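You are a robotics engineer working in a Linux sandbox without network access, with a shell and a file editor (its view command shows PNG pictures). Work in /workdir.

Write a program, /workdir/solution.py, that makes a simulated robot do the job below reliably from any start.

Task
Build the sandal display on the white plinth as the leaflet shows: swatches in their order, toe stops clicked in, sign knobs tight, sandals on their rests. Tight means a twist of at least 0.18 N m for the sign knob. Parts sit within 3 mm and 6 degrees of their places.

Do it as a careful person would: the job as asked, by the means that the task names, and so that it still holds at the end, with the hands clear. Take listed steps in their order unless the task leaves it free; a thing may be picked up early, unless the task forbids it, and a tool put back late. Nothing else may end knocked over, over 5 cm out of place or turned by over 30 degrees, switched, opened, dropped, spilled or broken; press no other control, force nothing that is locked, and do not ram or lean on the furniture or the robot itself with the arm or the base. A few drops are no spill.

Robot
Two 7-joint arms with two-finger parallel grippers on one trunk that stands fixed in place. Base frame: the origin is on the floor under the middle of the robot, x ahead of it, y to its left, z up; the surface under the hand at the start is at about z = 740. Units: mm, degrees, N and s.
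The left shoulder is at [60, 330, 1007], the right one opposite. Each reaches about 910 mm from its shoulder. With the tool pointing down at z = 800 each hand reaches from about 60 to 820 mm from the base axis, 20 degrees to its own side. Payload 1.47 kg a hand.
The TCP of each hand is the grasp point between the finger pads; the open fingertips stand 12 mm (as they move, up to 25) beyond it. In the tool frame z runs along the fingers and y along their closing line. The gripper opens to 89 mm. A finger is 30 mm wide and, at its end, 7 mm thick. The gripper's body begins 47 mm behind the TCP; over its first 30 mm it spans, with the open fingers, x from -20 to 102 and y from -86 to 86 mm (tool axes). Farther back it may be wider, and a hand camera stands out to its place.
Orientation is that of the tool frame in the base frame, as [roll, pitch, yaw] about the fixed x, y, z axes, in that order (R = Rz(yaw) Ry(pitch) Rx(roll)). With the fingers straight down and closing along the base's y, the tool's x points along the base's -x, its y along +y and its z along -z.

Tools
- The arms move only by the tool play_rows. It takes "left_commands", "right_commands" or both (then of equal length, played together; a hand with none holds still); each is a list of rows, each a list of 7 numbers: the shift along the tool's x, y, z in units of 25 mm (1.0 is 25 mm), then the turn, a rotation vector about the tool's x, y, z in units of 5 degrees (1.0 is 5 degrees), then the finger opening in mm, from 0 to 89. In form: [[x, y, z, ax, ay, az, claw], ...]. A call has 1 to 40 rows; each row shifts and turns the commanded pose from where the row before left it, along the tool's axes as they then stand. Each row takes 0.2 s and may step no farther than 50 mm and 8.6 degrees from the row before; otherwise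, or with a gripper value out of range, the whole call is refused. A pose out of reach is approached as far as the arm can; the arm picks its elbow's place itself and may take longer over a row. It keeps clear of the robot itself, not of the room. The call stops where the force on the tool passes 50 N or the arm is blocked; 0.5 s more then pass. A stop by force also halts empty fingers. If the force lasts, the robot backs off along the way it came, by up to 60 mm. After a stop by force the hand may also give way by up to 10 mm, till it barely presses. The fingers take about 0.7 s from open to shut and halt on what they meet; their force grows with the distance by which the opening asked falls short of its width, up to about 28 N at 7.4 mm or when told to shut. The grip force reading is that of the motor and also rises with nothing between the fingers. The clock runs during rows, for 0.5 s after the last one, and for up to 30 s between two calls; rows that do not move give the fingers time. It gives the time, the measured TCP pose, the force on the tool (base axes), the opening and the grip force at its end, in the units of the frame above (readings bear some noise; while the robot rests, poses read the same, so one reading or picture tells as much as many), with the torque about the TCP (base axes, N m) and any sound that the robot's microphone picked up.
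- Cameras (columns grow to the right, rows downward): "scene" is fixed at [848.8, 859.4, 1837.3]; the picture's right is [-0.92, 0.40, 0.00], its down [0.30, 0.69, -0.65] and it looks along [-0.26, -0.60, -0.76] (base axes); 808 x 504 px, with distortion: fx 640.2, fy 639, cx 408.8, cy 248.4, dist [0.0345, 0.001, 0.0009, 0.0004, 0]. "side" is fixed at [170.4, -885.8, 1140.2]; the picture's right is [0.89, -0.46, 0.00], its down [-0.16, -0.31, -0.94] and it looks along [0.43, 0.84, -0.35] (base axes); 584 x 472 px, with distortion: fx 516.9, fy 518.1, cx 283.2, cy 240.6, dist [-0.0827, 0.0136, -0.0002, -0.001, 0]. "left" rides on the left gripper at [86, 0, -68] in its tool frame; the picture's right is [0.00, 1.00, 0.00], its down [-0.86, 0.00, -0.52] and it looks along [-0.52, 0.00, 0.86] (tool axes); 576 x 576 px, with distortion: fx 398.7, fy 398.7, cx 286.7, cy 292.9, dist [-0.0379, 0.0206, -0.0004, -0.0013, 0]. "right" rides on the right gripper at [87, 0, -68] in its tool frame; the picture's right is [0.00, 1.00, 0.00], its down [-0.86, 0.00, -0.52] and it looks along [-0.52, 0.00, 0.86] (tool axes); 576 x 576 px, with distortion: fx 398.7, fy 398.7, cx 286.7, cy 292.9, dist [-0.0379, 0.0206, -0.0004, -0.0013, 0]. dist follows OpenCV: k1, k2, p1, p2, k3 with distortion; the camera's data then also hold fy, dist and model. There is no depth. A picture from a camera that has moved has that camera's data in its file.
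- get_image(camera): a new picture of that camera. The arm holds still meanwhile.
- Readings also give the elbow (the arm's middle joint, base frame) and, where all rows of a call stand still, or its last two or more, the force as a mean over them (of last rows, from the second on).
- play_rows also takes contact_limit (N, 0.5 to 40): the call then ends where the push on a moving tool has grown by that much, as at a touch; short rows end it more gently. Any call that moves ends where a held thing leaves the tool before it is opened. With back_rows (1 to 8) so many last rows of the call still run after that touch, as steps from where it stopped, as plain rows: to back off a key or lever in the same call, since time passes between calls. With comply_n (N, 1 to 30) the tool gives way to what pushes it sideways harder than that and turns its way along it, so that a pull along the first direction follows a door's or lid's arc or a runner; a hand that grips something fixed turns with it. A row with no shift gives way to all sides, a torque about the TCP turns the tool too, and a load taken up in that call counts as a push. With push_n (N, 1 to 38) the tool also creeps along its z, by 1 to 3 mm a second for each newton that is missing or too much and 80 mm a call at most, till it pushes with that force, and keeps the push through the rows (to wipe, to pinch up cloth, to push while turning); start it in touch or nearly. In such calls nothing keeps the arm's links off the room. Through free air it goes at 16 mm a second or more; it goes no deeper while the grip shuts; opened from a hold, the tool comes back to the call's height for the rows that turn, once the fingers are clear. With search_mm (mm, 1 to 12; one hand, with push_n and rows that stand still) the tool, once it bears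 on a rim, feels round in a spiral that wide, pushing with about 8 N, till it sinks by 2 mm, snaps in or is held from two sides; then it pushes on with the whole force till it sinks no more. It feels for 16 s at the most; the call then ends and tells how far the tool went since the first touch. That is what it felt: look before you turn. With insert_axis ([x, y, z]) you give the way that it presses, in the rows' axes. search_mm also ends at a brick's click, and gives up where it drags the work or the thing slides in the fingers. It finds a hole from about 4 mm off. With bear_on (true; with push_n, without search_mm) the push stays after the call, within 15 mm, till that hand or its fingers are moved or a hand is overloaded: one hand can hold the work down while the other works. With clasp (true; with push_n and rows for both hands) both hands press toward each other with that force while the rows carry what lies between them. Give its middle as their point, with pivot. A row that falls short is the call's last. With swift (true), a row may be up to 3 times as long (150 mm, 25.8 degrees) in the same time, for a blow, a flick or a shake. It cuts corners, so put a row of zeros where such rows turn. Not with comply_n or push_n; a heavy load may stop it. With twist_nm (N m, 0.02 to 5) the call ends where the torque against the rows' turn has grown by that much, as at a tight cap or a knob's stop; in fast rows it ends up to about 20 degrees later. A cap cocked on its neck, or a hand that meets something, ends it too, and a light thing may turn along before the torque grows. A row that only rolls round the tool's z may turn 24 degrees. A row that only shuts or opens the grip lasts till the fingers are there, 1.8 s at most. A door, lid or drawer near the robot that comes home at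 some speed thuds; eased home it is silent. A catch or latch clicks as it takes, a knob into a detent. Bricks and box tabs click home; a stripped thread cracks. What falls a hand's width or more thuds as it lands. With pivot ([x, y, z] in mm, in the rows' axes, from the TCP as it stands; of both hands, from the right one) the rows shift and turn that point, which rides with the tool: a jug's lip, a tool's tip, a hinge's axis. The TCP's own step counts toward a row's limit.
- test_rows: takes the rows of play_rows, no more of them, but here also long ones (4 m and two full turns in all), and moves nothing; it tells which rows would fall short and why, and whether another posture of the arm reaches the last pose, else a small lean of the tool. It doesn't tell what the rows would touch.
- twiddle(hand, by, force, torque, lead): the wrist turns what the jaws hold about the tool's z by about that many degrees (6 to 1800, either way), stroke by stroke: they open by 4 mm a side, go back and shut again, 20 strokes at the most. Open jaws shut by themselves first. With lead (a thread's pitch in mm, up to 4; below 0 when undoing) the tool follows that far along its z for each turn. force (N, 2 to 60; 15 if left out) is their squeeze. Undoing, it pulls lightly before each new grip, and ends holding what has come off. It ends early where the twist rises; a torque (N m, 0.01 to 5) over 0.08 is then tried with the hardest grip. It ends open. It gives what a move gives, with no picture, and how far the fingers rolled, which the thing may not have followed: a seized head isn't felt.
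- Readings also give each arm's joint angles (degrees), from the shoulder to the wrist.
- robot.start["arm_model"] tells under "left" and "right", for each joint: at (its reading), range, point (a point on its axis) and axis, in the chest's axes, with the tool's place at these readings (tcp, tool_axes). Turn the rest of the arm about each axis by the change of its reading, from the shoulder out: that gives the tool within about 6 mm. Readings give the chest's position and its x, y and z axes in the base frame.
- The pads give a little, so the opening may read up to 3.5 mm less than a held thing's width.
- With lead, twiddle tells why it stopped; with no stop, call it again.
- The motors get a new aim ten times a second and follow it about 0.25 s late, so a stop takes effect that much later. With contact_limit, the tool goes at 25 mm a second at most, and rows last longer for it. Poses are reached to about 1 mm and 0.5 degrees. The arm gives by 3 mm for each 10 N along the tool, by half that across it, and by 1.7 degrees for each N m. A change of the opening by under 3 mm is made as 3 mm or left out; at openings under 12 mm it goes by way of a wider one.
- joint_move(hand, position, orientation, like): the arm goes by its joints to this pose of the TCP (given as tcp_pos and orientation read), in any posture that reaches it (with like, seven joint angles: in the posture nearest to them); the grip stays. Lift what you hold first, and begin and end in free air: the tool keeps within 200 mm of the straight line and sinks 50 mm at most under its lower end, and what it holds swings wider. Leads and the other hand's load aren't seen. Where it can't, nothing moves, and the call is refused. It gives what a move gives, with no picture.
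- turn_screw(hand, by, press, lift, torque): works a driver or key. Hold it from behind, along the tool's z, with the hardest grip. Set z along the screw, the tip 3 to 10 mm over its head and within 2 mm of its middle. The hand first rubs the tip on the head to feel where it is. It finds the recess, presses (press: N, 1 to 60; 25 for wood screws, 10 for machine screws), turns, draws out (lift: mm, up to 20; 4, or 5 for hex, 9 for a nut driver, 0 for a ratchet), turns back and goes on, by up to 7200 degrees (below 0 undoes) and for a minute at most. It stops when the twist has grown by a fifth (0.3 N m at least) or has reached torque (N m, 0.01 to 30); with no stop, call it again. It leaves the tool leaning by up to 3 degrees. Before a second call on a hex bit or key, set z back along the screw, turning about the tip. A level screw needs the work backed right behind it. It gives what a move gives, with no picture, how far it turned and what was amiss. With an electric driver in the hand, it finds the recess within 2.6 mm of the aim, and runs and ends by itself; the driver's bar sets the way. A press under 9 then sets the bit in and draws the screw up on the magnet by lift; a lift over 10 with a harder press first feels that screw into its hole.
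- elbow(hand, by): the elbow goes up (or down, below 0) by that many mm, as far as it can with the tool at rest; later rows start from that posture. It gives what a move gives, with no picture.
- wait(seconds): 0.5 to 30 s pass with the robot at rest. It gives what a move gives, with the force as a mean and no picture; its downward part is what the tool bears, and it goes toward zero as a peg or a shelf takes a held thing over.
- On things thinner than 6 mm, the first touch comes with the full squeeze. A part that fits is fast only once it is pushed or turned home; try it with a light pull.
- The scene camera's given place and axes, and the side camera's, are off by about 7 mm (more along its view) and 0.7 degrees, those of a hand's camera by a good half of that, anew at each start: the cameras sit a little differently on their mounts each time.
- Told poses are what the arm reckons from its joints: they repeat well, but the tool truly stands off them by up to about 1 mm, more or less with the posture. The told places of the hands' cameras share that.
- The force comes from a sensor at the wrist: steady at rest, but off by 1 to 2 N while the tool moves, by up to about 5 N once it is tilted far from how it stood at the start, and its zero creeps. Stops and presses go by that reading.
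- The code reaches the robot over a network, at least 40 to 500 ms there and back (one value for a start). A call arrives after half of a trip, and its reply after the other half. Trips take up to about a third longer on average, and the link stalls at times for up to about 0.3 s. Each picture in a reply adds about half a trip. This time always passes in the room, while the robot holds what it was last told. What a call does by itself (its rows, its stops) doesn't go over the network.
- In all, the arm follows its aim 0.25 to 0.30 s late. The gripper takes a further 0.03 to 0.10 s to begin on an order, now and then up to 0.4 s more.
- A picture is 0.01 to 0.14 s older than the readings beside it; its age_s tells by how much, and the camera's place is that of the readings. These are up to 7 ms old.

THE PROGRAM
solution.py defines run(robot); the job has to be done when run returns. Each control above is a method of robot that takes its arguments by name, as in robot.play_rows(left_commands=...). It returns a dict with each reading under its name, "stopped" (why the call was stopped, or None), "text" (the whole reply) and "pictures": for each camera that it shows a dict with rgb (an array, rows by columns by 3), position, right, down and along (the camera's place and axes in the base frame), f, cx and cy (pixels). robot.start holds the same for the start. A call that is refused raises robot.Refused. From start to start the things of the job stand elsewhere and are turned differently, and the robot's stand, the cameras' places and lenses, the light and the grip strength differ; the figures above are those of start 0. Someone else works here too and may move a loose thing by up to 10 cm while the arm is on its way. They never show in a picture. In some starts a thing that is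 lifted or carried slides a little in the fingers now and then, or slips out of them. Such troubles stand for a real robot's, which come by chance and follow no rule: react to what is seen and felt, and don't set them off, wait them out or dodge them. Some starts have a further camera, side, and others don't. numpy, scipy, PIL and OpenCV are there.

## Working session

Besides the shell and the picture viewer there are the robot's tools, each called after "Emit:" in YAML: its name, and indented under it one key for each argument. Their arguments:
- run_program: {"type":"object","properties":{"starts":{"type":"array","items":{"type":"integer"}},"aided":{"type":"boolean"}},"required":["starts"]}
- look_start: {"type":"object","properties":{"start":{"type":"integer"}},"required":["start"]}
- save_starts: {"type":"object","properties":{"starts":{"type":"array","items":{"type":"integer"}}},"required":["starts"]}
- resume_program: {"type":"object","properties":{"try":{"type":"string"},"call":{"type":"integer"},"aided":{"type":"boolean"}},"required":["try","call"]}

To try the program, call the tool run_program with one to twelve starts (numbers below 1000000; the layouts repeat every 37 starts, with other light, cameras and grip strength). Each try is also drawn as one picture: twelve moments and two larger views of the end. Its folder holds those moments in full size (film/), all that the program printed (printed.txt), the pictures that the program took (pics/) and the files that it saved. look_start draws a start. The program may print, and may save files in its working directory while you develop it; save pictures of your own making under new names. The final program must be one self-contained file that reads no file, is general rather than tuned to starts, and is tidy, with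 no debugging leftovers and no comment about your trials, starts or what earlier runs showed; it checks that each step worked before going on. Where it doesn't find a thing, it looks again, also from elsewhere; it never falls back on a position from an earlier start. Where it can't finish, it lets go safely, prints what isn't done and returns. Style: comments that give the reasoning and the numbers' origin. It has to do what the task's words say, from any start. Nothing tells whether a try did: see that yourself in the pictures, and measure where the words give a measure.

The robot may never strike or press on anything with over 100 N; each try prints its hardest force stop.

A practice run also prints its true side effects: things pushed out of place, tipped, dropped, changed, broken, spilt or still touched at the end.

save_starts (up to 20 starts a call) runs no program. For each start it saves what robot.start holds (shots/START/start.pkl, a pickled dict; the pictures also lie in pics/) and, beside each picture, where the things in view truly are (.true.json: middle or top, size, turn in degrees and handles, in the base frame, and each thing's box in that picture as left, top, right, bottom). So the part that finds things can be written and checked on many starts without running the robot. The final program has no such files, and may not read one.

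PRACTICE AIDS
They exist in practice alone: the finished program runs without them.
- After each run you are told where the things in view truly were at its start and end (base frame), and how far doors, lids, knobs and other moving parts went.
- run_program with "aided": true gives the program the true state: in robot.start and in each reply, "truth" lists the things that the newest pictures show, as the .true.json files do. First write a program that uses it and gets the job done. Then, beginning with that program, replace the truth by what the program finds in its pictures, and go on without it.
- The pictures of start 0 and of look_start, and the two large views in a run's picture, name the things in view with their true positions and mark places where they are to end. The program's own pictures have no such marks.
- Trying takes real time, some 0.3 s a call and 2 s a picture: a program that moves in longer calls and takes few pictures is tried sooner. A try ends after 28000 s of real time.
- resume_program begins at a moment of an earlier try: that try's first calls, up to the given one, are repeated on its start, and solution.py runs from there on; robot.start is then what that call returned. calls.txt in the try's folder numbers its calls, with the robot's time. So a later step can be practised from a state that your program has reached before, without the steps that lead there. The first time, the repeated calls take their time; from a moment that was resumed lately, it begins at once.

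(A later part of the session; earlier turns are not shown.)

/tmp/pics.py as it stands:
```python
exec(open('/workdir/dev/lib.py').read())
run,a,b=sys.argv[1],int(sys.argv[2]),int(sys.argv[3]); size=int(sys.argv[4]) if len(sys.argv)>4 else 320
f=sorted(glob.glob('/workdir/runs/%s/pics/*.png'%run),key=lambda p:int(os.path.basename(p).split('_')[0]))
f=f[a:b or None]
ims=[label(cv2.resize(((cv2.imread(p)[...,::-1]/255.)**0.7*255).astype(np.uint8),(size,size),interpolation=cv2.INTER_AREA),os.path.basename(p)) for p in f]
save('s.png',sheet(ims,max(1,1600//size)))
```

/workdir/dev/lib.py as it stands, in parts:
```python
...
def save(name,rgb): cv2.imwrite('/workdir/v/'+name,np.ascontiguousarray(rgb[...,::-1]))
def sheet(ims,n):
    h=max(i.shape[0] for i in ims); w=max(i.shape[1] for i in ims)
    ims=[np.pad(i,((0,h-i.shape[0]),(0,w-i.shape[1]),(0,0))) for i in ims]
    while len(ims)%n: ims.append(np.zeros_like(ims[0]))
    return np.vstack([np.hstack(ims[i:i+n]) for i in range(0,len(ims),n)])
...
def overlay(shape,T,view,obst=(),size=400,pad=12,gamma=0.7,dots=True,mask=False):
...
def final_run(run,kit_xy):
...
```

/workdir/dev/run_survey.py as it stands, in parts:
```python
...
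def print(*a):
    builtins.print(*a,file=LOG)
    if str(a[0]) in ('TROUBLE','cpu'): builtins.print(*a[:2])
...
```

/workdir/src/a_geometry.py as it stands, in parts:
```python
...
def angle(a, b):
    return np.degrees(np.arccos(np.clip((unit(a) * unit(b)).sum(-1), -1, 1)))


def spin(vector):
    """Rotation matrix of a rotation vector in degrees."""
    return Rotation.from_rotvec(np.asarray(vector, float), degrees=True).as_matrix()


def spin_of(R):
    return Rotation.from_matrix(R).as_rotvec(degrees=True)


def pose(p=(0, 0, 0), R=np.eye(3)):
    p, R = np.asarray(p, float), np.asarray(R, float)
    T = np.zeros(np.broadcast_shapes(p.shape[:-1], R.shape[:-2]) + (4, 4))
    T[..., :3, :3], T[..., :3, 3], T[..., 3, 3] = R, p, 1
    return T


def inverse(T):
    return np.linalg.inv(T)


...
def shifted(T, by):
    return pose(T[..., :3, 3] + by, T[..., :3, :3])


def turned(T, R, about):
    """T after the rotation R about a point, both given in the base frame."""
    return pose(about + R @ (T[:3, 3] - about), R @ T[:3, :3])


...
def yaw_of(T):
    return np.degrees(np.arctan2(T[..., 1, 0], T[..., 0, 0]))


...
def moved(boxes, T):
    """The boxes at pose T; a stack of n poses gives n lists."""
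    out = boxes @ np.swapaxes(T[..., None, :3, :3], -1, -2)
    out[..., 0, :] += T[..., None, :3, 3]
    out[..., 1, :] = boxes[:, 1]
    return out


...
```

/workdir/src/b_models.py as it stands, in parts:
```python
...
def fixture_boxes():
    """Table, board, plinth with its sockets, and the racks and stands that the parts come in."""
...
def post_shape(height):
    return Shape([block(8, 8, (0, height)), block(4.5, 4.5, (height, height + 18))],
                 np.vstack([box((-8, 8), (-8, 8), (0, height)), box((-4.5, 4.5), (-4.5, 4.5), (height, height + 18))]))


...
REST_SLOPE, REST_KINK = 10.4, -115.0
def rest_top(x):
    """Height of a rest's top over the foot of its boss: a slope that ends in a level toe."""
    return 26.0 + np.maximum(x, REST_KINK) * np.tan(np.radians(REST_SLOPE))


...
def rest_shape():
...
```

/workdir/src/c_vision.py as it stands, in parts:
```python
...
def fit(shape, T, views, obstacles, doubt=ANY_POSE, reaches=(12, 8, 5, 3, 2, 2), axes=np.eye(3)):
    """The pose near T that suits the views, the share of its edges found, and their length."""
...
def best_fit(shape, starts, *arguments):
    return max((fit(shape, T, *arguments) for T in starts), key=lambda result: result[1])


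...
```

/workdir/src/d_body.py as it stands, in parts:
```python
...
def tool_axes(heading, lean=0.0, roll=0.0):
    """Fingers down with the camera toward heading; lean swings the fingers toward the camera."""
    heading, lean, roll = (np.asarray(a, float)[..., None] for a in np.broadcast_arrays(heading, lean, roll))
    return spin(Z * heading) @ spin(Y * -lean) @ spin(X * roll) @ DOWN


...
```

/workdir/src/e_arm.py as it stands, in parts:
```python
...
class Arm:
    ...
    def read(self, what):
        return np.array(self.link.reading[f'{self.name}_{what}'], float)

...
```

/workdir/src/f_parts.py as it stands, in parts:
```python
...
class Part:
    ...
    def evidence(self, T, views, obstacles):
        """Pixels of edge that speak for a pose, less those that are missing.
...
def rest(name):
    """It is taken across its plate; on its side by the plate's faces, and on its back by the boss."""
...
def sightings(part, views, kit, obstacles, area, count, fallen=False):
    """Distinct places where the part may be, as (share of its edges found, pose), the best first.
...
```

```bash
cd /workdir; cat dev/lib.py; sed -n 380,460p runs/040_start332/calls.txt | tr '\n' ';'; ls runs/040_start332; cat runs/040_start332/pics/408_right.json
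```

```text
"the program's modules, for offline tests"
import glob,json,pickle,sys,os
for f in sorted(glob.glob('/workdir/src/[a-y]_*.py')): exec(compile(open(f).read(),f,'exec'))
np.set_printoptions(suppress=True,precision=2,linewidth=200)
def save(name,rgb): cv2.imwrite('/workdir/v/'+name,np.ascontiguousarray(rgb[...,::-1]))
def sheet(ims,n):
    h=max(i.shape[0] for i in ims); w=max(i.shape[1] for i in ims)
    ims=[np.pad(i,((0,h-i.shape[0]),(0,w-i.shape[1]),(0,0))) for i in ims]
    while len(ims)%n: ims.append(np.zeros_like(ims[0]))
    return np.vstack([np.hstack(ims[i:i+n]) for i in range(0,len(ims),n)])
def label(im,t):
    im=np.ascontiguousarray(im); cv2.putText(im,str(t),(3,14),0,0.45,(255,0,255),1); return im
def old_view(png,opening=89,seat=None):
    c=json.load(open(png[:-4]+'.json')); c['rgb']=cv2.imread(png)[...,::-1].copy()
    cam=pose(c['position'],np.array([c['right'],c['down'],c['along']]).T)
    return View(c,cam@inverse(CAMERA),opening,seat or Seat())
def overlay(shape,T,view,obst=(),size=400,pad=12,gamma=0.7,dots=True,mask=False):
    "crop round the model with its visible edge points"
    m=Match(shape,T,view,grown(obst,-0.8) if len(obst) else obst,2)
    uv=view.project(apply(T,shape.vertices)); c=(uv.min(0)+uv.max(0))/2; r=min(np.ptp(uv,axis=0).max()/2+pad,300); s=size/(2*r)
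    M=np.array([[s,0,size/2-s*c[0]],[0,s,size/2-s*c[1]]])
    im=((view.rgb/255.)**gamma*255).astype(np.uint8)
    if mask: im=im//(2-view.open[...,None])
    im=cv2.warpAffine(im,M,(size,size),flags=cv2.INTER_CUBIC)
    if dots:
      for p,st,o in zip(m.pixels,m.strength,m.offset):
        q=(M[:,:2]@p+M[:,2]); good=st*np.exp(-.5*(o/1.2)**2)>0.35
        cv2.circle(im,(int(q[0]*8),int(q[1]*8)),9,(0,255,0) if good else (255,0,255),-1,cv2.LINE_AA,3)
    return im
def load_run(d):
    D=pickle.load(open(d+'/data.pkl','rb')); seats={}; V=[]
    for x in D['views']:
        v=View.__new__(View); v.__dict__.update(x)
        s=seats.setdefault(x['hand'],Seat()); s.__dict__.update(x['seat']); v.seat=s; v.update(); V.append(v)
    T={}
    for v in V:
        for t in v.truth or []: T.setdefault((t['name'],tuple(np.round(np.array(t['centre'])/8))),t)
    return D['kit'],V,list(T.values())
RUNS=sorted(glob.glob('/workdir/runs/021_*')+glob.glob('/workdir/runs/023_*'))
def crop(v,p,r,size=250,g=.55,text=''):
    p=np.asarray(p,float); c=v.project(p[None])[0]; rr=r*v.focal[0]/np.linalg.norm(p-v.eye); s=size/2/rr
    im=cv2.warpAffine(((v.rgb/255.)**g*255).astype(np.uint8),np.array([[s,0,size/2-s*c[0]],[0,s,size/2-s*c[1]]]),(size,size),flags=cv2.INTER_CUBIC)
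    return label(im,'%s d%.0f el%.0f'%(text,np.linalg.norm(p-v.eye),90-angle(v.eye-p,Z)))
def nearest(V,p,n=3): return sorted([v for v in V if v.shows(np.asarray(p,float)[None])[0]],key=lambda v:np.linalg.norm(v.eye-p))[:n]

def log(*a): pass
def trace(*a): pass
def keep(*a): pass
def show(*a): pass
def truth_error(*a): return ''
def run_data(d):
    d=sorted(glob.glob('/workdir/runs/'+d+'*'))[0] if not d.startswith('/') else d
    D=pickle.load(open(d+'/data.pkl','rb')); D['dir']=d; return D
def view_at(D,call):
    x=[v for v in D['views'] if v['call']==call][0]; v=View.__new__(View); v.__dict__.update(x)
    v.seat=Seat(); v.seat.__dict__.update(D['final']['seats'][x['hand']=='right'])
    f=sorted([p for p in glob.glob(D['dir']+'/pics/*.png') if not os.path.basename(p).startswith('000')],key=lambda p:int(os.path.basename(p).split('_')[0]))
    f=f[len(f)-len(D['views']):][[u['call'] for u in D['views']].index(call)]; assert x['hand'] in f
    v.rgb=cv2.GaussianBlur(cv2.imread(f)[...,::-1].copy(),(0,0),0.7); v.update(); return v
def offline(D,state=None):
    "a Builder in a saved state, with no robot behind it"
    class R: start=dict(D['start']); Refused=Exception
    b=Builder(R); s=D['final'] if state is None else D['states'][state]
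    b.kit,b.leaflet,b.unseen,b.order=s['kit'],s['leaflet'],s['unseen'],s['order']
    for a,x in zip(b.arms,s['seats']): a.seat.__dict__.update(x)
    for p in b.parts: p.__dict__.update(s['parts'][p.name])
    return b
def final_run(run,kit_xy):
    "views of a run of the final build, with the cameras calibrated anew"
    cache='/tmp/%s.seats'%run
    f=sorted([p for p in glob.glob('/workdir/runs/%s/pics/*.png'%run) if not os.path.basename(p).startswith('000')],key=lambda p:int(os.path.basename(p).split('_')[0]))
    hand=lambda p:'left' if 'left' in os.path.basename(p) else 'right'
    if not os.path.exists(cache):
        seats={h:Seat() for h in ('left','right')}; kit=pose((*kit_xy,765)); P,Fx=plinth_shape(),fixture_boxes(); V=[old_view(p,89,seats[hand(p)]) for p in f[:22]]
        for h in seats:
            own=[v for v,p in zip(V,f) if hand(p)==h][:5]; seats[h].white=white_of(own,kit); calibrate(P,kit,own,Fx,False)
        for v in V: v.update()
        for _ in range(3): kit,found=calibrate(P,kit,V,Fx,True)
        print('kit',kit[:3,3],np.round(found,1)); pickle.dump((kit,{h:s.__dict__ for h,s in seats.items()}),open(cache,'wb'))
    kit,s=pickle.load(open(cache,'rb')); seats={h:Seat() for h in s}
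    for h in s: seats[h].__dict__.update(s[h])
    by={int(os.path.basename(p).split('_')[0]):p for p in f}
    return kit,lambda n,opening=89:old_view(by[n],opening,seats[hand(by[n])])
380 567.9 s play_rows;381 569.1 s play_rows;382 569.2 s get_image;383 570.5 s play_rows;384 570.5 s get_image;385 570.7 s test_rows;386 573.9 s play_rows;387 573.9 s get_image;388 574.1 s test_rows;389 577.2 s play_rows;390 578.6 s test_rows;391 579.8 s play_rows;392 581.2 s play_rows;393 582.2 s play_rows;394 583.2 s play_rows;395 584.2 s play_rows;396 585.6 s play_rows;397 587.0 s play_rows;398 603.8 s play_rows;399 604.9 s play_rows;400 622.1 s play_rows;401 623.3 s play_rows;402 624.3 s play_rows;403 624.3 s test_rows;404 627.5 s play_rows;405 630.7 s play_rows;406 632.1 s play_rows;407 632.2 s get_image;408 633.5 s play_rows;409 634.4 s play_rows;410 636.9 s play_rows;411 638.2 s play_rows;412 639.6 s play_rows;413 639.7 s get_image;414 639.9 s test_rows;415 642.9 s play_rows;416 642.9 s get_image;417 643.1 s test_rows;418 645.9 s play_rows;419 648.6 s play_rows;420 648.7 s get_image;421 650.2 s test_rows;422 652.4 s play_rows;423 652.5 s get_image;424 652.7 s test_rows;425 655.2 s play_rows;426 655.3 s get_image;427 657.3 s test_rows;428 657.4 s test_rows;429 661.6 s play_rows;430 663.2 s play_rows;431 663.3 s get_image;432 664.3 s play_rows;433 667.0 s play_rows;434 668.0 s play_rows;435 669.0 s play_rows;436 670.3 s play_rows;437 671.5 s play_rows;438 671.6 s test_rows;439 675.6 s play_rows;440 678.6 s play_rows;441 678.7 s get_image;442 680.0 s play_rows;443 681.0 s play_rows;444 682.0 s play_rows;445 683.0 s play_rows;446 684.4 s play_rows;447 685.8 s play_rows;448 702.6 s play_rows;449 703.8 s play_rows;450 703.9 s get_image;451 705.1 s play_rows;452 705.2 s get_image;453 705.4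 s test_rows;454 708.5 s play_rows;455 708.6 s get_image;456 708.9 s test_rows;457 712.1 s play_rows;458 713.5 s test_rows;459 714.7 s play_rows;460 715.9 s play_rows;calls.txt
film
film.png
pics
printed.txt
solution.py
{"position": [523.1, -334.2, 1020.2], "right": [-1.0, 0.005, 0.0026], "down": [0.0045, 0.4024, 0.9154], "along": [0.0035, 0.9154, -0.4024], "f": 398.7, "cx": 286.7, "cy": 292.9, "fy": 398.7, "dist": [-0.0379, 0.0206, -0.0004, -0.0013, 0], "model": "radial", "age_s": 0.024}
```

```bash
cd /workdir; cat src/b_models.py
```

```text
# ----------------------------------------------------------------------------------------------
# Models of the kit. All sizes are the parts' own, measured in close-up pictures and by touch.
# A part's frame has its origin in the middle of its foot and z up, as it sits in the display.
# ----------------------------------------------------------------------------------------------


def ring(radius, z, at=(0, 0), count=24):
    a = np.arange(count) * 2 * np.pi / count
    return np.c_[at[0] + radius * np.cos(a), at[1] + radius * np.sin(a), np.full(count, z)]


def oblong(x, y, z, at=(0, 0)):
    """The corners, counter-clockwise, of a level rectangle with the half sizes x and y."""
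    return np.array([[at[0] + i * x, at[1] + j * y, z] for i, j in ((1, -1), (1, 1), (-1, 1), (-1, -1))])


def hull_planes(points):
    return np.unique(ConvexHull(points).equations.round(4), axis=0)


class Solid:
    """A body stretched over a stack of outlines, as edges with the faces to either side."""

    def __init__(self, outlines, colour=None):
        v = np.array(outlines, float)
        after = np.roll(v, -1, axis=1)
        side = unit(np.cross(after[1:] - v[:-1], v[1:] - after[:-1]))
        caps = [np.tile(unit(np.cross(v[k], after[k]).sum(0)) * sign, (1, v.shape[1], 1))
                for k, sign in ((0, -1), (-1, 1))]
        faces = np.vstack([caps[0], side, caps[1]])
        groups = ((v, v[:-1]), (after, v[1:]), (faces[:-1], side), (faces[1:], np.roll(side, 1, axis=1)))
        self.start, self.end, self.face_a, self.face_b = (np.vstack(g).reshape(-1, 3) for g in groups)
        self.sharp = angle(self.face_a, self.face_b) > 50
        self.colour, self.hole = colour, False
        self.planes = hull_planes(v.reshape(-1, 3))            # what lies behind these is hidden


class Band(Solid):
    """A strap: an arch between two outlines. It is open, so its rims count as outlines on its face."""

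    def __init__(self, first, second, colour):
        super().__init__([first, second], colour)
        count = len(first)
        near, far = slice(0, count), slice(count, 2 * count)
        self.face_a[near], self.face_b[far] = self.face_b[near], self.face_a[far]
        self.start[far], self.end[far] = self.end[far].copy(), self.start[far].copy()
        for name in ('start', 'end', 'face_a', 'face_b', 'sharp'):
            setattr(self, name, np.delete(getattr(self, name), [count - 1, 2 * count - 1], axis=0))


class Mark:
    """An outline on a face, counter-clockwise as seen from outside: a hole's rim, for one."""

    def __init__(self, outline, colour=None):
        self.start = np.array(outline, float)
        self.end = np.roll(self.start, -1, axis=0)
        self.face_a = self.face_b = np.tile(unit(np.cross(self.start, self.end).sum(0)), (len(self.start), 1))
        self.sharp = np.ones(len(self.start), bool)
        self.colour, self.hole, self.planes = colour, colour is None, None


def turned_solid(profile, colour):
    return Solid([ring(radius, z) for radius, z in profile], colour)


def block(x, y, z, colour=None, at=(0, 0)):
    return Solid([oblong(x, y, z[0], at), oblong(x, y, z[1], at)], colour)


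class Shape:
    """What the cameras match (points along the edges) and what the planner avoids (boxes).

    Parts that come in pairs share one shape, which tells that either may stand in for the other."""

    def __init__(self, pieces, boxes, spacing=2.5):
        self.pieces, self.boxes = pieces, boxes
        rows = []
        for index, piece in enumerate(pieces):
            for a, b, *faces, sharp in zip(piece.start, piece.end, piece.face_a, piece.face_b, piece.sharp):
                count = max(1, round(np.linalg.norm(b - a) / spacing))
                rows += [[*(a + (b - a) * (k + 0.5) / count), *((b - a) / count), *faces[0], *faces[1],
                          sharp, piece.hole, index] for k in range(count)]
        rows = np.array(rows)
        self.points, self.steps, self.face_a, self.face_b = np.split(rows[:, :12], 4, axis=1)
        self.sharp, self.hole, self.piece = rows[:, 12] > 0, rows[:, 13] > 0, rows[:, 14].astype(int)
        self.mark = self.sharp & (self.face_a == self.face_b).all(1)
        self.vertices = np.vstack([piece.start for piece in pieces])
        self.middle = (self.vertices.min(0) + self.vertices.max(0)) / 2
        self.size = np.ptp(self.vertices, axis=0)


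# The kit's frame lies in the middle of the plinth's top, x away from the robot, y to its left.
BOARD_Z, TABLE_Z = -16.0, -25.0
BOARD_X, BOARD_Y = (-169.0, 189.0), (-439.0, 439.0)
WELLS = [(59.0 - 46 * k, 122.4) for k in range(5)]            # from far to near
RECESS = (-132.0, -114.3)
POST_Y, POLE_X, POLE_Y = 50.0, 138.5, 118.0
RACK_Y, PEG_Y = 410.0, 325.0
SEAT_DEPTH = 8.0                                              # of the wells and the recess
TABLE_TOP = box((-197, 560), (-900, 472), (-55, TABLE_Z))


def plinth_shape():
    pieces = [block(155, 145, (BOARD_Z, 0), 'white'), Mark(oblong(12.4, 25.4, 0, RECESS))]
    pieces += [Mark(ring(13.4, 0, well)) for well in WELLS]
    for side in (1, -1):
        pieces += [Mark(oblong(8.3, 8.3, 22.5, (0, side * POST_Y))),
                   Mark(oblong(6.3, 6.3, 27, (POLE_X, side * POLE_Y)))]
    return Shape(pieces, box((-155, 155), (-145, 145), (-40, 0)), spacing=4)


FLOORS = 3                                                    # the first fixtures: table, board and plinth


def fixture_boxes():
    """Table, board, plinth with its sockets, and the racks and stands that the parts come in."""
    boxes = [box((-600, 900), (-1200, 1200), (-100, TABLE_Z)), box(BOARD_X, BOARD_Y, (-40, BOARD_Z)),
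             box((-155, 155), (-145, 145), (-40, 0)),
             box((143.5, 151), (240, 369), (-40, -2)), box((166, 173.5), (240, 369), (-40, -2)),
             box((-157, -133), (378, 436), (-40, -2))]
    for side in (1, -1):
        for x, y, half, top in ((0, POST_Y, 12, 22.5), (POLE_X, POLE_Y, 10, 27),
                                (-9.5, PEG_Y, 14, -4), (-9.5, PEG_Y, 4.5, 12)):
            boxes.append(box((x - half, x + half), (side * y - half, side * y + half), (-40, top)))
        boxes.append(box((-59, 99), (side * RACK_Y - 16, side * RACK_Y + 16), (-40, 6)))
    return np.vstack(boxes)


def floor_height(x, y):
    """Height of table, board or plinth at places in the kit's frame."""
    on_board = (x > BOARD_X[0]) & (x < BOARD_X[1]) & (y > BOARD_Y[0]) & (y < BOARD_Y[1])
    return np.select([(np.abs(x) < 155) & (np.abs(y) < 145), on_board], [0.0, BOARD_Z], TABLE_Z)


def swatch_shape(colour):
    """A drum with a chamfered foot and a domed top."""
    profile = [(11.5, 0), (12.85, 1.3), (12.85, 19.5), (11.7, 22.2), (8.85, 23.2), (3.2, 23.9)]
    return Shape([turned_solid(profile, colour)], drum(13, (0, 24)), spacing=1.5)


def holder_shape():
    return Shape([block(11.8, 24.8, (0, 26), 'black'), Mark(oblong(1.3, 22.5, 26))],
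                 box((-12, 12), (-25, 25), (0, 26)))


def ticket_shape():
    return Shape([block(1, 22, (0, 42), 'yellow')], box((-1, 1), (-22, 22), (0, 42)))


def post_shape(height):
    return Shape([block(8, 8, (0, height)), block(4.5, 4.5, (height, height + 18))],
                 np.vstack([box((-8, 8), (-8, 8), (0, height)), box((-4.5, 4.5), (-4.5, 4.5), (height, height + 18))]))


@functools.cache
def pole_shape():
    rod = Solid([ring(2.5, z, count=12) for z in (134, 205)])
    return Shape([block(6, 6, (0, 134)), rod],
                 np.vstack([box((-6, 6), (-6, 6), (0, 134)), box((-2.5, 2.5), (-2.5, 2.5), (134, 205))]), spacing=4)


REST_SLOPE, REST_KINK = 10.4, -115.0


def rest_top(x):
    """Height of a rest's top over the foot of its boss: a slope that ends in a level toe."""
    return 26.0 + np.maximum(x, REST_KINK) * np.tan(np.radians(REST_SLOPE))


TOE_HOLE = np.array([-127.0, 0.0, rest_top(-127.0)])


@functools.cache
def rest_shape():
    def on_top(outline, by=0.0):
        return np.c_[outline[:, :2], rest_top(outline[:, 0]) + by]

    corner = ring(22, 0, count=20)
    outline = np.vstack([corner[:6] + (78.2, 5, 0), (REST_KINK, 27, 0), corner[5:11] + (-118.4, 5, 0),
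                         corner[10:16] + (-118.4, -5, 0), (REST_KINK, -27, 0),
                         corner[[15, 16, 17, 18, 19, 0]] + (78.2, -5, 0)])
    plate = Solid([on_top(outline, -8.2), on_top(outline)], 'brown')
    plate.planes = hull_planes(plate.start[plate.start[:, 0] >= REST_KINK])
    pieces = [plate, block(15.5, 15.5, (0, 15), 'brown'),
              Mark(on_top(oblong(5, 5, 0))), Mark(on_top(ring(3.1, 0, TOE_HOLE, 12)))]
    boxes = [box((-118, 102), (-27, 27), (-8, 0), pose((0, 0, rest_top(0)), spin(Y * -REST_SLOPE))),
             box((-140, -112), (-27, 27), (TOE_HOLE[2] - 8, TOE_HOLE[2])), box((-15.5, 15.5), (-15.5, 15.5), (0, 20))]
    return Shape(pieces, np.vstack(boxes), spacing=4)


STOP_HEIGHT = 24.4


@functools.cache
def stop_shape():
    """The origin is at the shoulder, which comes to lie on the rest; the pin points down.

    Brass mirrors what is near it, so its edges are matched without regard to colour."""
    profiles = [(6.4, 0), (6.4, 20), (3.8, STOP_HEIGHT)], [(1.8, -7.8), (2.7, -6.2), (2.7, 0)]
    return Shape([turned_solid(profile, None) for profile in profiles],
                 np.vstack([drum(6.4, (0, STOP_HEIGHT)), box((-3, 3), (-3, 3), (-7.8, 0))]), spacing=1.5)


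def sign_shape():
    holes = [Mark(ring(3.5, 56, (0, side * POLE_Y), 12)) for side in (1, -1)]
    holes += [Mark(ring(3.5, 0, (0, side * POLE_Y), 12)[::-1]) for side in (1, -1)]
    return Shape([block(7, 132, (0, 56), 'teal')] + holes, box((-7, 7), (-132, 132), (0, 56)), spacing=5)


@functools.cache
def knob_shape():
    """A knurled drum on a hub. It mirrors the board and has black on black edges, so no colour is asked for."""
    pieces = [turned_solid([(14, 6), (14, 17), (13.4, 17.8)], None), turned_solid([(7.9, 0), (7.9, 6)], None),
              Mark(ring(3.3, 17.8, count=12)), Mark(ring(3.3, 0, count=12)[::-1])]
    return Shape(pieces, np.vstack([drum(13.6, (6, 18)), drum(8, (0, 6))]), spacing=2)


# The left sandal's insole, counter-clockwise from the toe's tip, and its height along x.
INSOLE = np.array([(-113, -9), (-110, -17.5), (-102.5, -25.5), (-91.5, -31), (-77, -34.5), (-61, -36.5), (-44, -35.5),
                   (-31, -32.5), (-16, -27), (-1, -22), (17, -20.5), (34, -22), (54, -25), (90, -24.5), (101, -19),
                   (108.5, -11.5), (112, -0.5), (108.5, 12), (99.5, 18.5), (87, 23), (49, 27), (14, 30.5), (-1, 32),
                   (-21, 35), (-41, 36.5), (-61, 35), (-77, 31), (-92, 23.5), (-103, 14.5), (-111, 2)])
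INSOLE_HEIGHT = ((-112, -60, 20, 112), (11, 8, 13.4, 16))
# The edges of its two straps: x at the inner foot, x at the outer foot, y of both feet, height.
STRAPS = np.array([[(-74.4, -69.5, -37.1, 35.4, 34.2), (-42.9, -37.5, -37, 35.8, 40.4)],
                   [(-25.8, -23.6, -23.5, 33.3, 46.7), (10.5, 13, -23.7, 33.2, 51)]])


def sandal_waist(side):
    """Behind the straps the sole's edges run parallel, 51 mm apart and 5 degrees askew."""
    return pose((33, 1.8 * side, 0), spin(Z * -4.6 * side))


def sandal_shape(side):
    """The sandal of the left rest (side 1) or its mirror image for the right one (side -1)."""
    def mirrored(outline):
        return (outline * (1, side, 1))[::side]

    def arch(x_in, x_out, y_in, y_out, height):
        a = np.radians(np.linspace(0, 180, 15))
        across = (1 + np.sign(np.cos(a)) * np.abs(np.cos(a)) ** 0.83) / 2
        return mirrored(np.c_[x_in + (x_out - x_in) * across, y_in + (y_out - y_in) * across,
                              14 + (height - 14) * np.abs(np.sin(a)) ** 0.83])

    pieces = [Mark(mirrored(np.c_[INSOLE, np.interp(INSOLE[:, 0], *INSOLE_HEIGHT)]), 'tan')]
    pieces += [Band(arch(*front), arch(*back), 'white') for front, back in STRAPS]
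    boxes = [box(x, np.multiply(y, side), z) for x, y, z in (
        ((-115, -92), (-33, 25), (0, 11)), ((-92, -20), (-39, 39), (0, 11)), ((-20, 14), (-29, 36), (0, 14)),
        ((56, 115), (-27, 28), (0, 16)), ((-74, -37), (-37, 36), (11, 40)), ((-26, 13), (-24, 33), (11, 51)))]
    return Shape(pieces, np.vstack(boxes + [box((-23, 23), (-26, 26), (0, 15), sandal_waist(side))]), spacing=4)


# The swatches' colours as the leaflet prints them.
PRINTED = dict(blue=(48, 58, 84), red=(120, 54, 46), green=(64, 79, 47), black=(40, 37, 33), yellow=(136, 105, 48))


def on_leaflet(across, up):
    """Points of the leaflet's face, from shares of its 424 x 302 mm; it leans back by 29.5 degrees."""
    across, up = np.broadcast_arrays(across, up)
    return np.c_[302 * up * np.sin(np.radians(29.5)), 424 * (0.5 - across), 302 * up * np.cos(np.radians(29.5))]


def leaflet_shape():
    """Its edge, the dark plan "from above" and some of the frames round its steps."""
    pieces = [Mark(on_leaflet((left, right, right, left), (low, low, high, high))) for left, right, low, high in (
        (0.7095, 0.865, 0.0335, 0.2665), (0, 1, 0, 1), (0.023, 0.215, 0.027, 0.9), (0.407, 0.6, 0.321, 0.9),
        (0.6, 0.978, 0.027, 0.321), (0.023, 0.791, 0.611, 0.9))]
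    for piece in pieces[1:]:
        piece.hole = False
    return Shape(pieces, box((0, 150), (-212, 212), (0, 302), pose(R=spin(Y * 29.5))), spacing=8)
```

```bash
cd /workdir; cat > /tmp/r332.py <<'E'
exec(open('/workdir/dev/lib.py').read())
kit,get=final_run('040_start332',(545,-105))
print(kit[:3,3],yaw_of(kit))
R=rest_shape(); P=post_shape(55.); ims=[]
for n,m in ((405,408),(424,428),(496,500),(512,515),(565,568)):
    a,b=get(n,54),get(m,89)
    # rest near the hand
    tool=a.tool
    T0=pose(tool[:3,3]+(-7,0,-20),np.eye(3))
    starts=[shifted(T0,(dx,0,dz)) for dx in (-12,-6,0,6,12) for dz in (-12,-6,0,6)]
    T,s,l=best_fit(R,starts,[a,b],(),(5,5,8,6,6,3),(20,12,8,5,3,2,2))
    Tp,sp,lp=fit(P,kit@pose((0,50,0)),[b],(),(2,2,1,1,1,2),(8,5,3,2,2))
    print(n,'tool',(inverse(kit)@tool)[:3,3],spin_of(tool[:3,:3]@tool_axes(0,0).T),'rest',(inverse(kit)@T)[:3,3],spin_of(T[:3,:3]),round(s,2),'post',(inverse(kit)@Tp)[:3,3],round(sp,2))
    ims+=[overlay(R,T,a,size=400),overlay(R,T,b,size=400),overlay(P,Tp,b,size=400)]
save('s.png',sheet(ims[:12],3*1+1)[:1600])
E
python /tmp/r332.py
```

```text
kit [ 545.01 -104.67  764.73] [0.8 0.8 0.7 0.8 0.8 0.7 0.7 0.6 0.6 0.6 0.5 0.8 0.6 0.7 0.7 0.7 0.8 0.8 0.4 0.6 0.7 0.6]
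[ 545.01 -104.67  764.73] 0.0026315035481458272
405 tool [  2.22  52.03 148.35] [  15.26    0.05 -179.34] rest [ -2.07  52.18 111.44] [0.06 4.92 0.11] 0.53 post [-0.22 50.27  0.07] 0.52
424 tool [  1.74  51.43 146.24] [-22.31  -0.37 178.57] rest [ -0.78  51.78 109.78] [0.36 3.13 0.04] 0.53 post [ 0.23 49.93  0.05] 0.5
496 tool [  2.07  50.5  147.96] [-15.54   0.12 179.22] rest [  3.07  50.7  110.75] [ 0.11  4.42 -0.07] 0.55 post [ 0.17 49.82 -0.14] 0.5
512 tool [  1.92  50.26 147.58] [-22.26   0.08 178.58] rest [ 14.49  50.4  112.31] [-0.02  3.88 -0.07] 0.53 post [ 0.1  50.   -0.11] 0.47
565 tool [  4.68  51.96 147.82] [  16.23    0.05 -179.11] rest [  0.54  52.26 110.53] [0.3  4.9  0.23] 0.55 post [ 0.34 49.99 -0.11] 0.51
```

View /workdir/v/s.png

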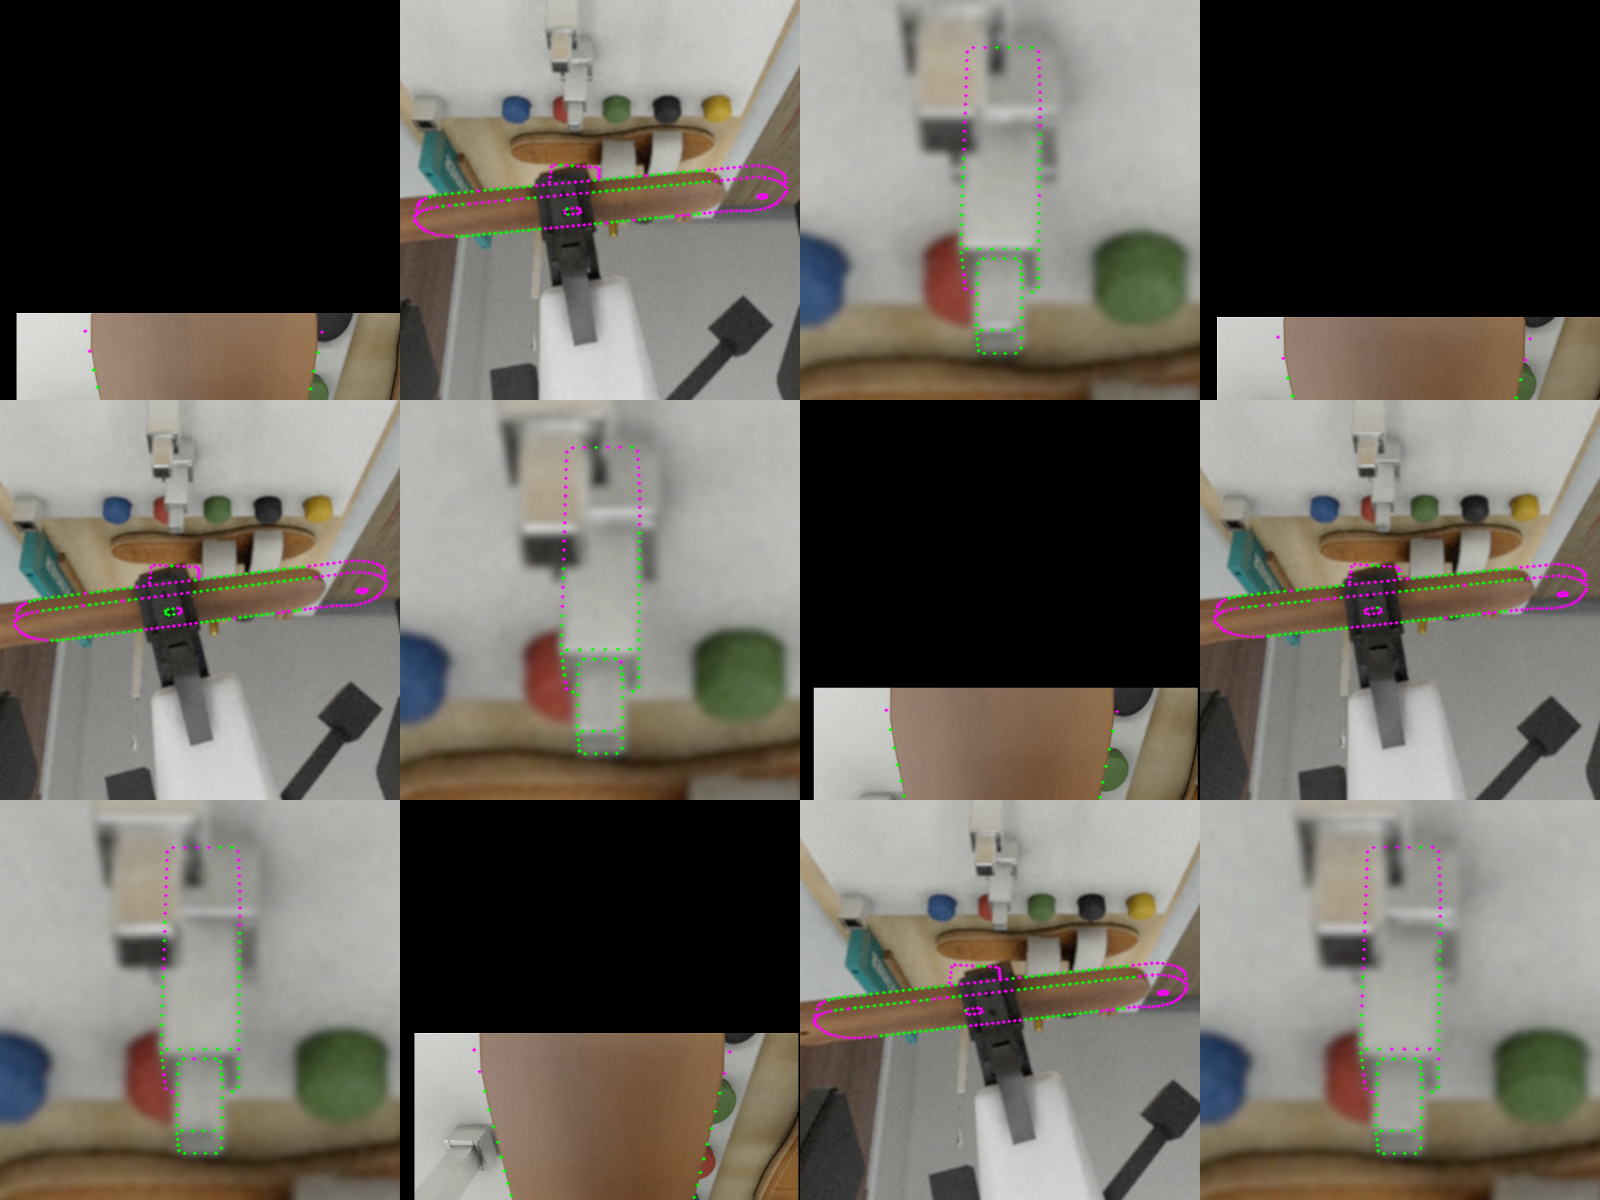

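```bash
cd /workdir; cat > /tmp/r332b.py <<'E'
exec(open('/workdir/dev/lib.py').read())
kit,get=final_run('040_start332',(545,-105))
part=rest('r'); R=part.shape; ims=[]
things=moved(fixture_boxes(),kit)
for ns in ((376,379),(466,469)):
    views=[get(n) for n in ns]
    T0=kit@pose((-9.9,325,-3),spin(Y*-3.5))
    T,s,l=fit(R,T0,views,things,(8,8,3,6,6,8)); print('own',s,l,(inverse(kit)@T)[:3,3])
    for s,T in sightings(part,views,kit,things,((-200,150),(150,480)),2):
        print(round(s,2),(inverse(kit)@T)[:3,3],yaw_of(T),angle(T[:3,2],Z),part.evidence(T,views,things))
        ims+=[overlay(R,T,v,things,size=400) for v in views]
        n=spin(Y*-REST_SLOPE)@Z
        D=T@turned(np.eye(4),spin(180*n),(-20,0,rest_top(-20)-4))
        D,s,l=fit(R,D,views,things,(8,8,3,6,6,8))
        print('  double',round(s,2),(inverse(kit)@D)[:3,3],yaw_of(D),angle(D[:3,2],Z),part.evidence(D,views,things))
        ims+=[overlay(R,D,v,things,size=400) for v in views]
save('s.png',sheet(ims[:16],4))
E
python /tmp/r332b.py; python /tmp/pics.py 040_start332 70 75 320; cp v/s.png v/t.png;  python /tmp/r332b.py >/dev/null
```

```text
own 0.37059950549189746 1742.214108852555 [-13.2  324.15  -7.17]
0.64 [-42.23 327.4  -12.35] -6.1671732121299465 0.11745476540235691 426.9220505006848
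  double 0.52 [-73.71 330.81 -18.04] 173.7538250684226 20.45096655192433 203.1834709554795
0.39 [-33.06 326.25 -10.84] 173.91672458889786 20.77896043372077 18.08231953441731
  double 0.35 [ -6.05 323.36  -5.93] -6.025515391623738 0.15986289704492435 -40.72976529057979
0.25 [-44.31 327.1   16.52] -5.853000764769514 166.3823935027124 -245.57868639397776
  double 0.29 [-79.9  331.6   18.53] 174.86506139164217 174.55792618209992 -188.17253179113277
0.23 [-72.63 331.32  19.32] -5.421291695498148 163.47972795754404 -273.6161990748088
  double 0.24 [-105.76  336.5    16.23] 173.30538072342193 174.95925645191832 -148.05149888983243
0.18 [-21.12 322.02  -7.34] -5.6457890089791345 12.465484570892949 -366.4508508211544
  double 0.39 [-56.75 328.73 -15.14] 173.88276905151466 20.684080323154372 24.757773801107305
own 0.37315913908769455 1733.161610460059 [-13.28 324.83  -6.99]
0.65 [-43.62 328.43 -12.28] -6.5947810412636 0.30415794719806505 435.05261395448184
  double 0.54 [-75.52 332.36 -17.69] 173.18166021742508 20.064910880759097 227.6133061019775
0.41 [-62.14 330.35 -15.77] -6.550705690861135 0.3201426939181784 57.389412862508266
  double 0.42 [-89.73 333.54 -20.75] 173.44267003318436 20.47416303736731 66.31013414874212
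0.26 [-39.84 324.31  18.15] -7.489934431021883 160.304623114142 -266.48042263190314
  double 0.29 [-75.26 329.53  19.45] 176.78192589074152 166.54956338049203 -198.19174714599708
0.22 [-111.46  336.06   15.56] 174.7931449098946 174.9827974758148 -312.1283688461566
  double 0.22 [-77.01 332.97  19.43] -5.7258918705614 163.56846770110866 -313.16878109582797
```

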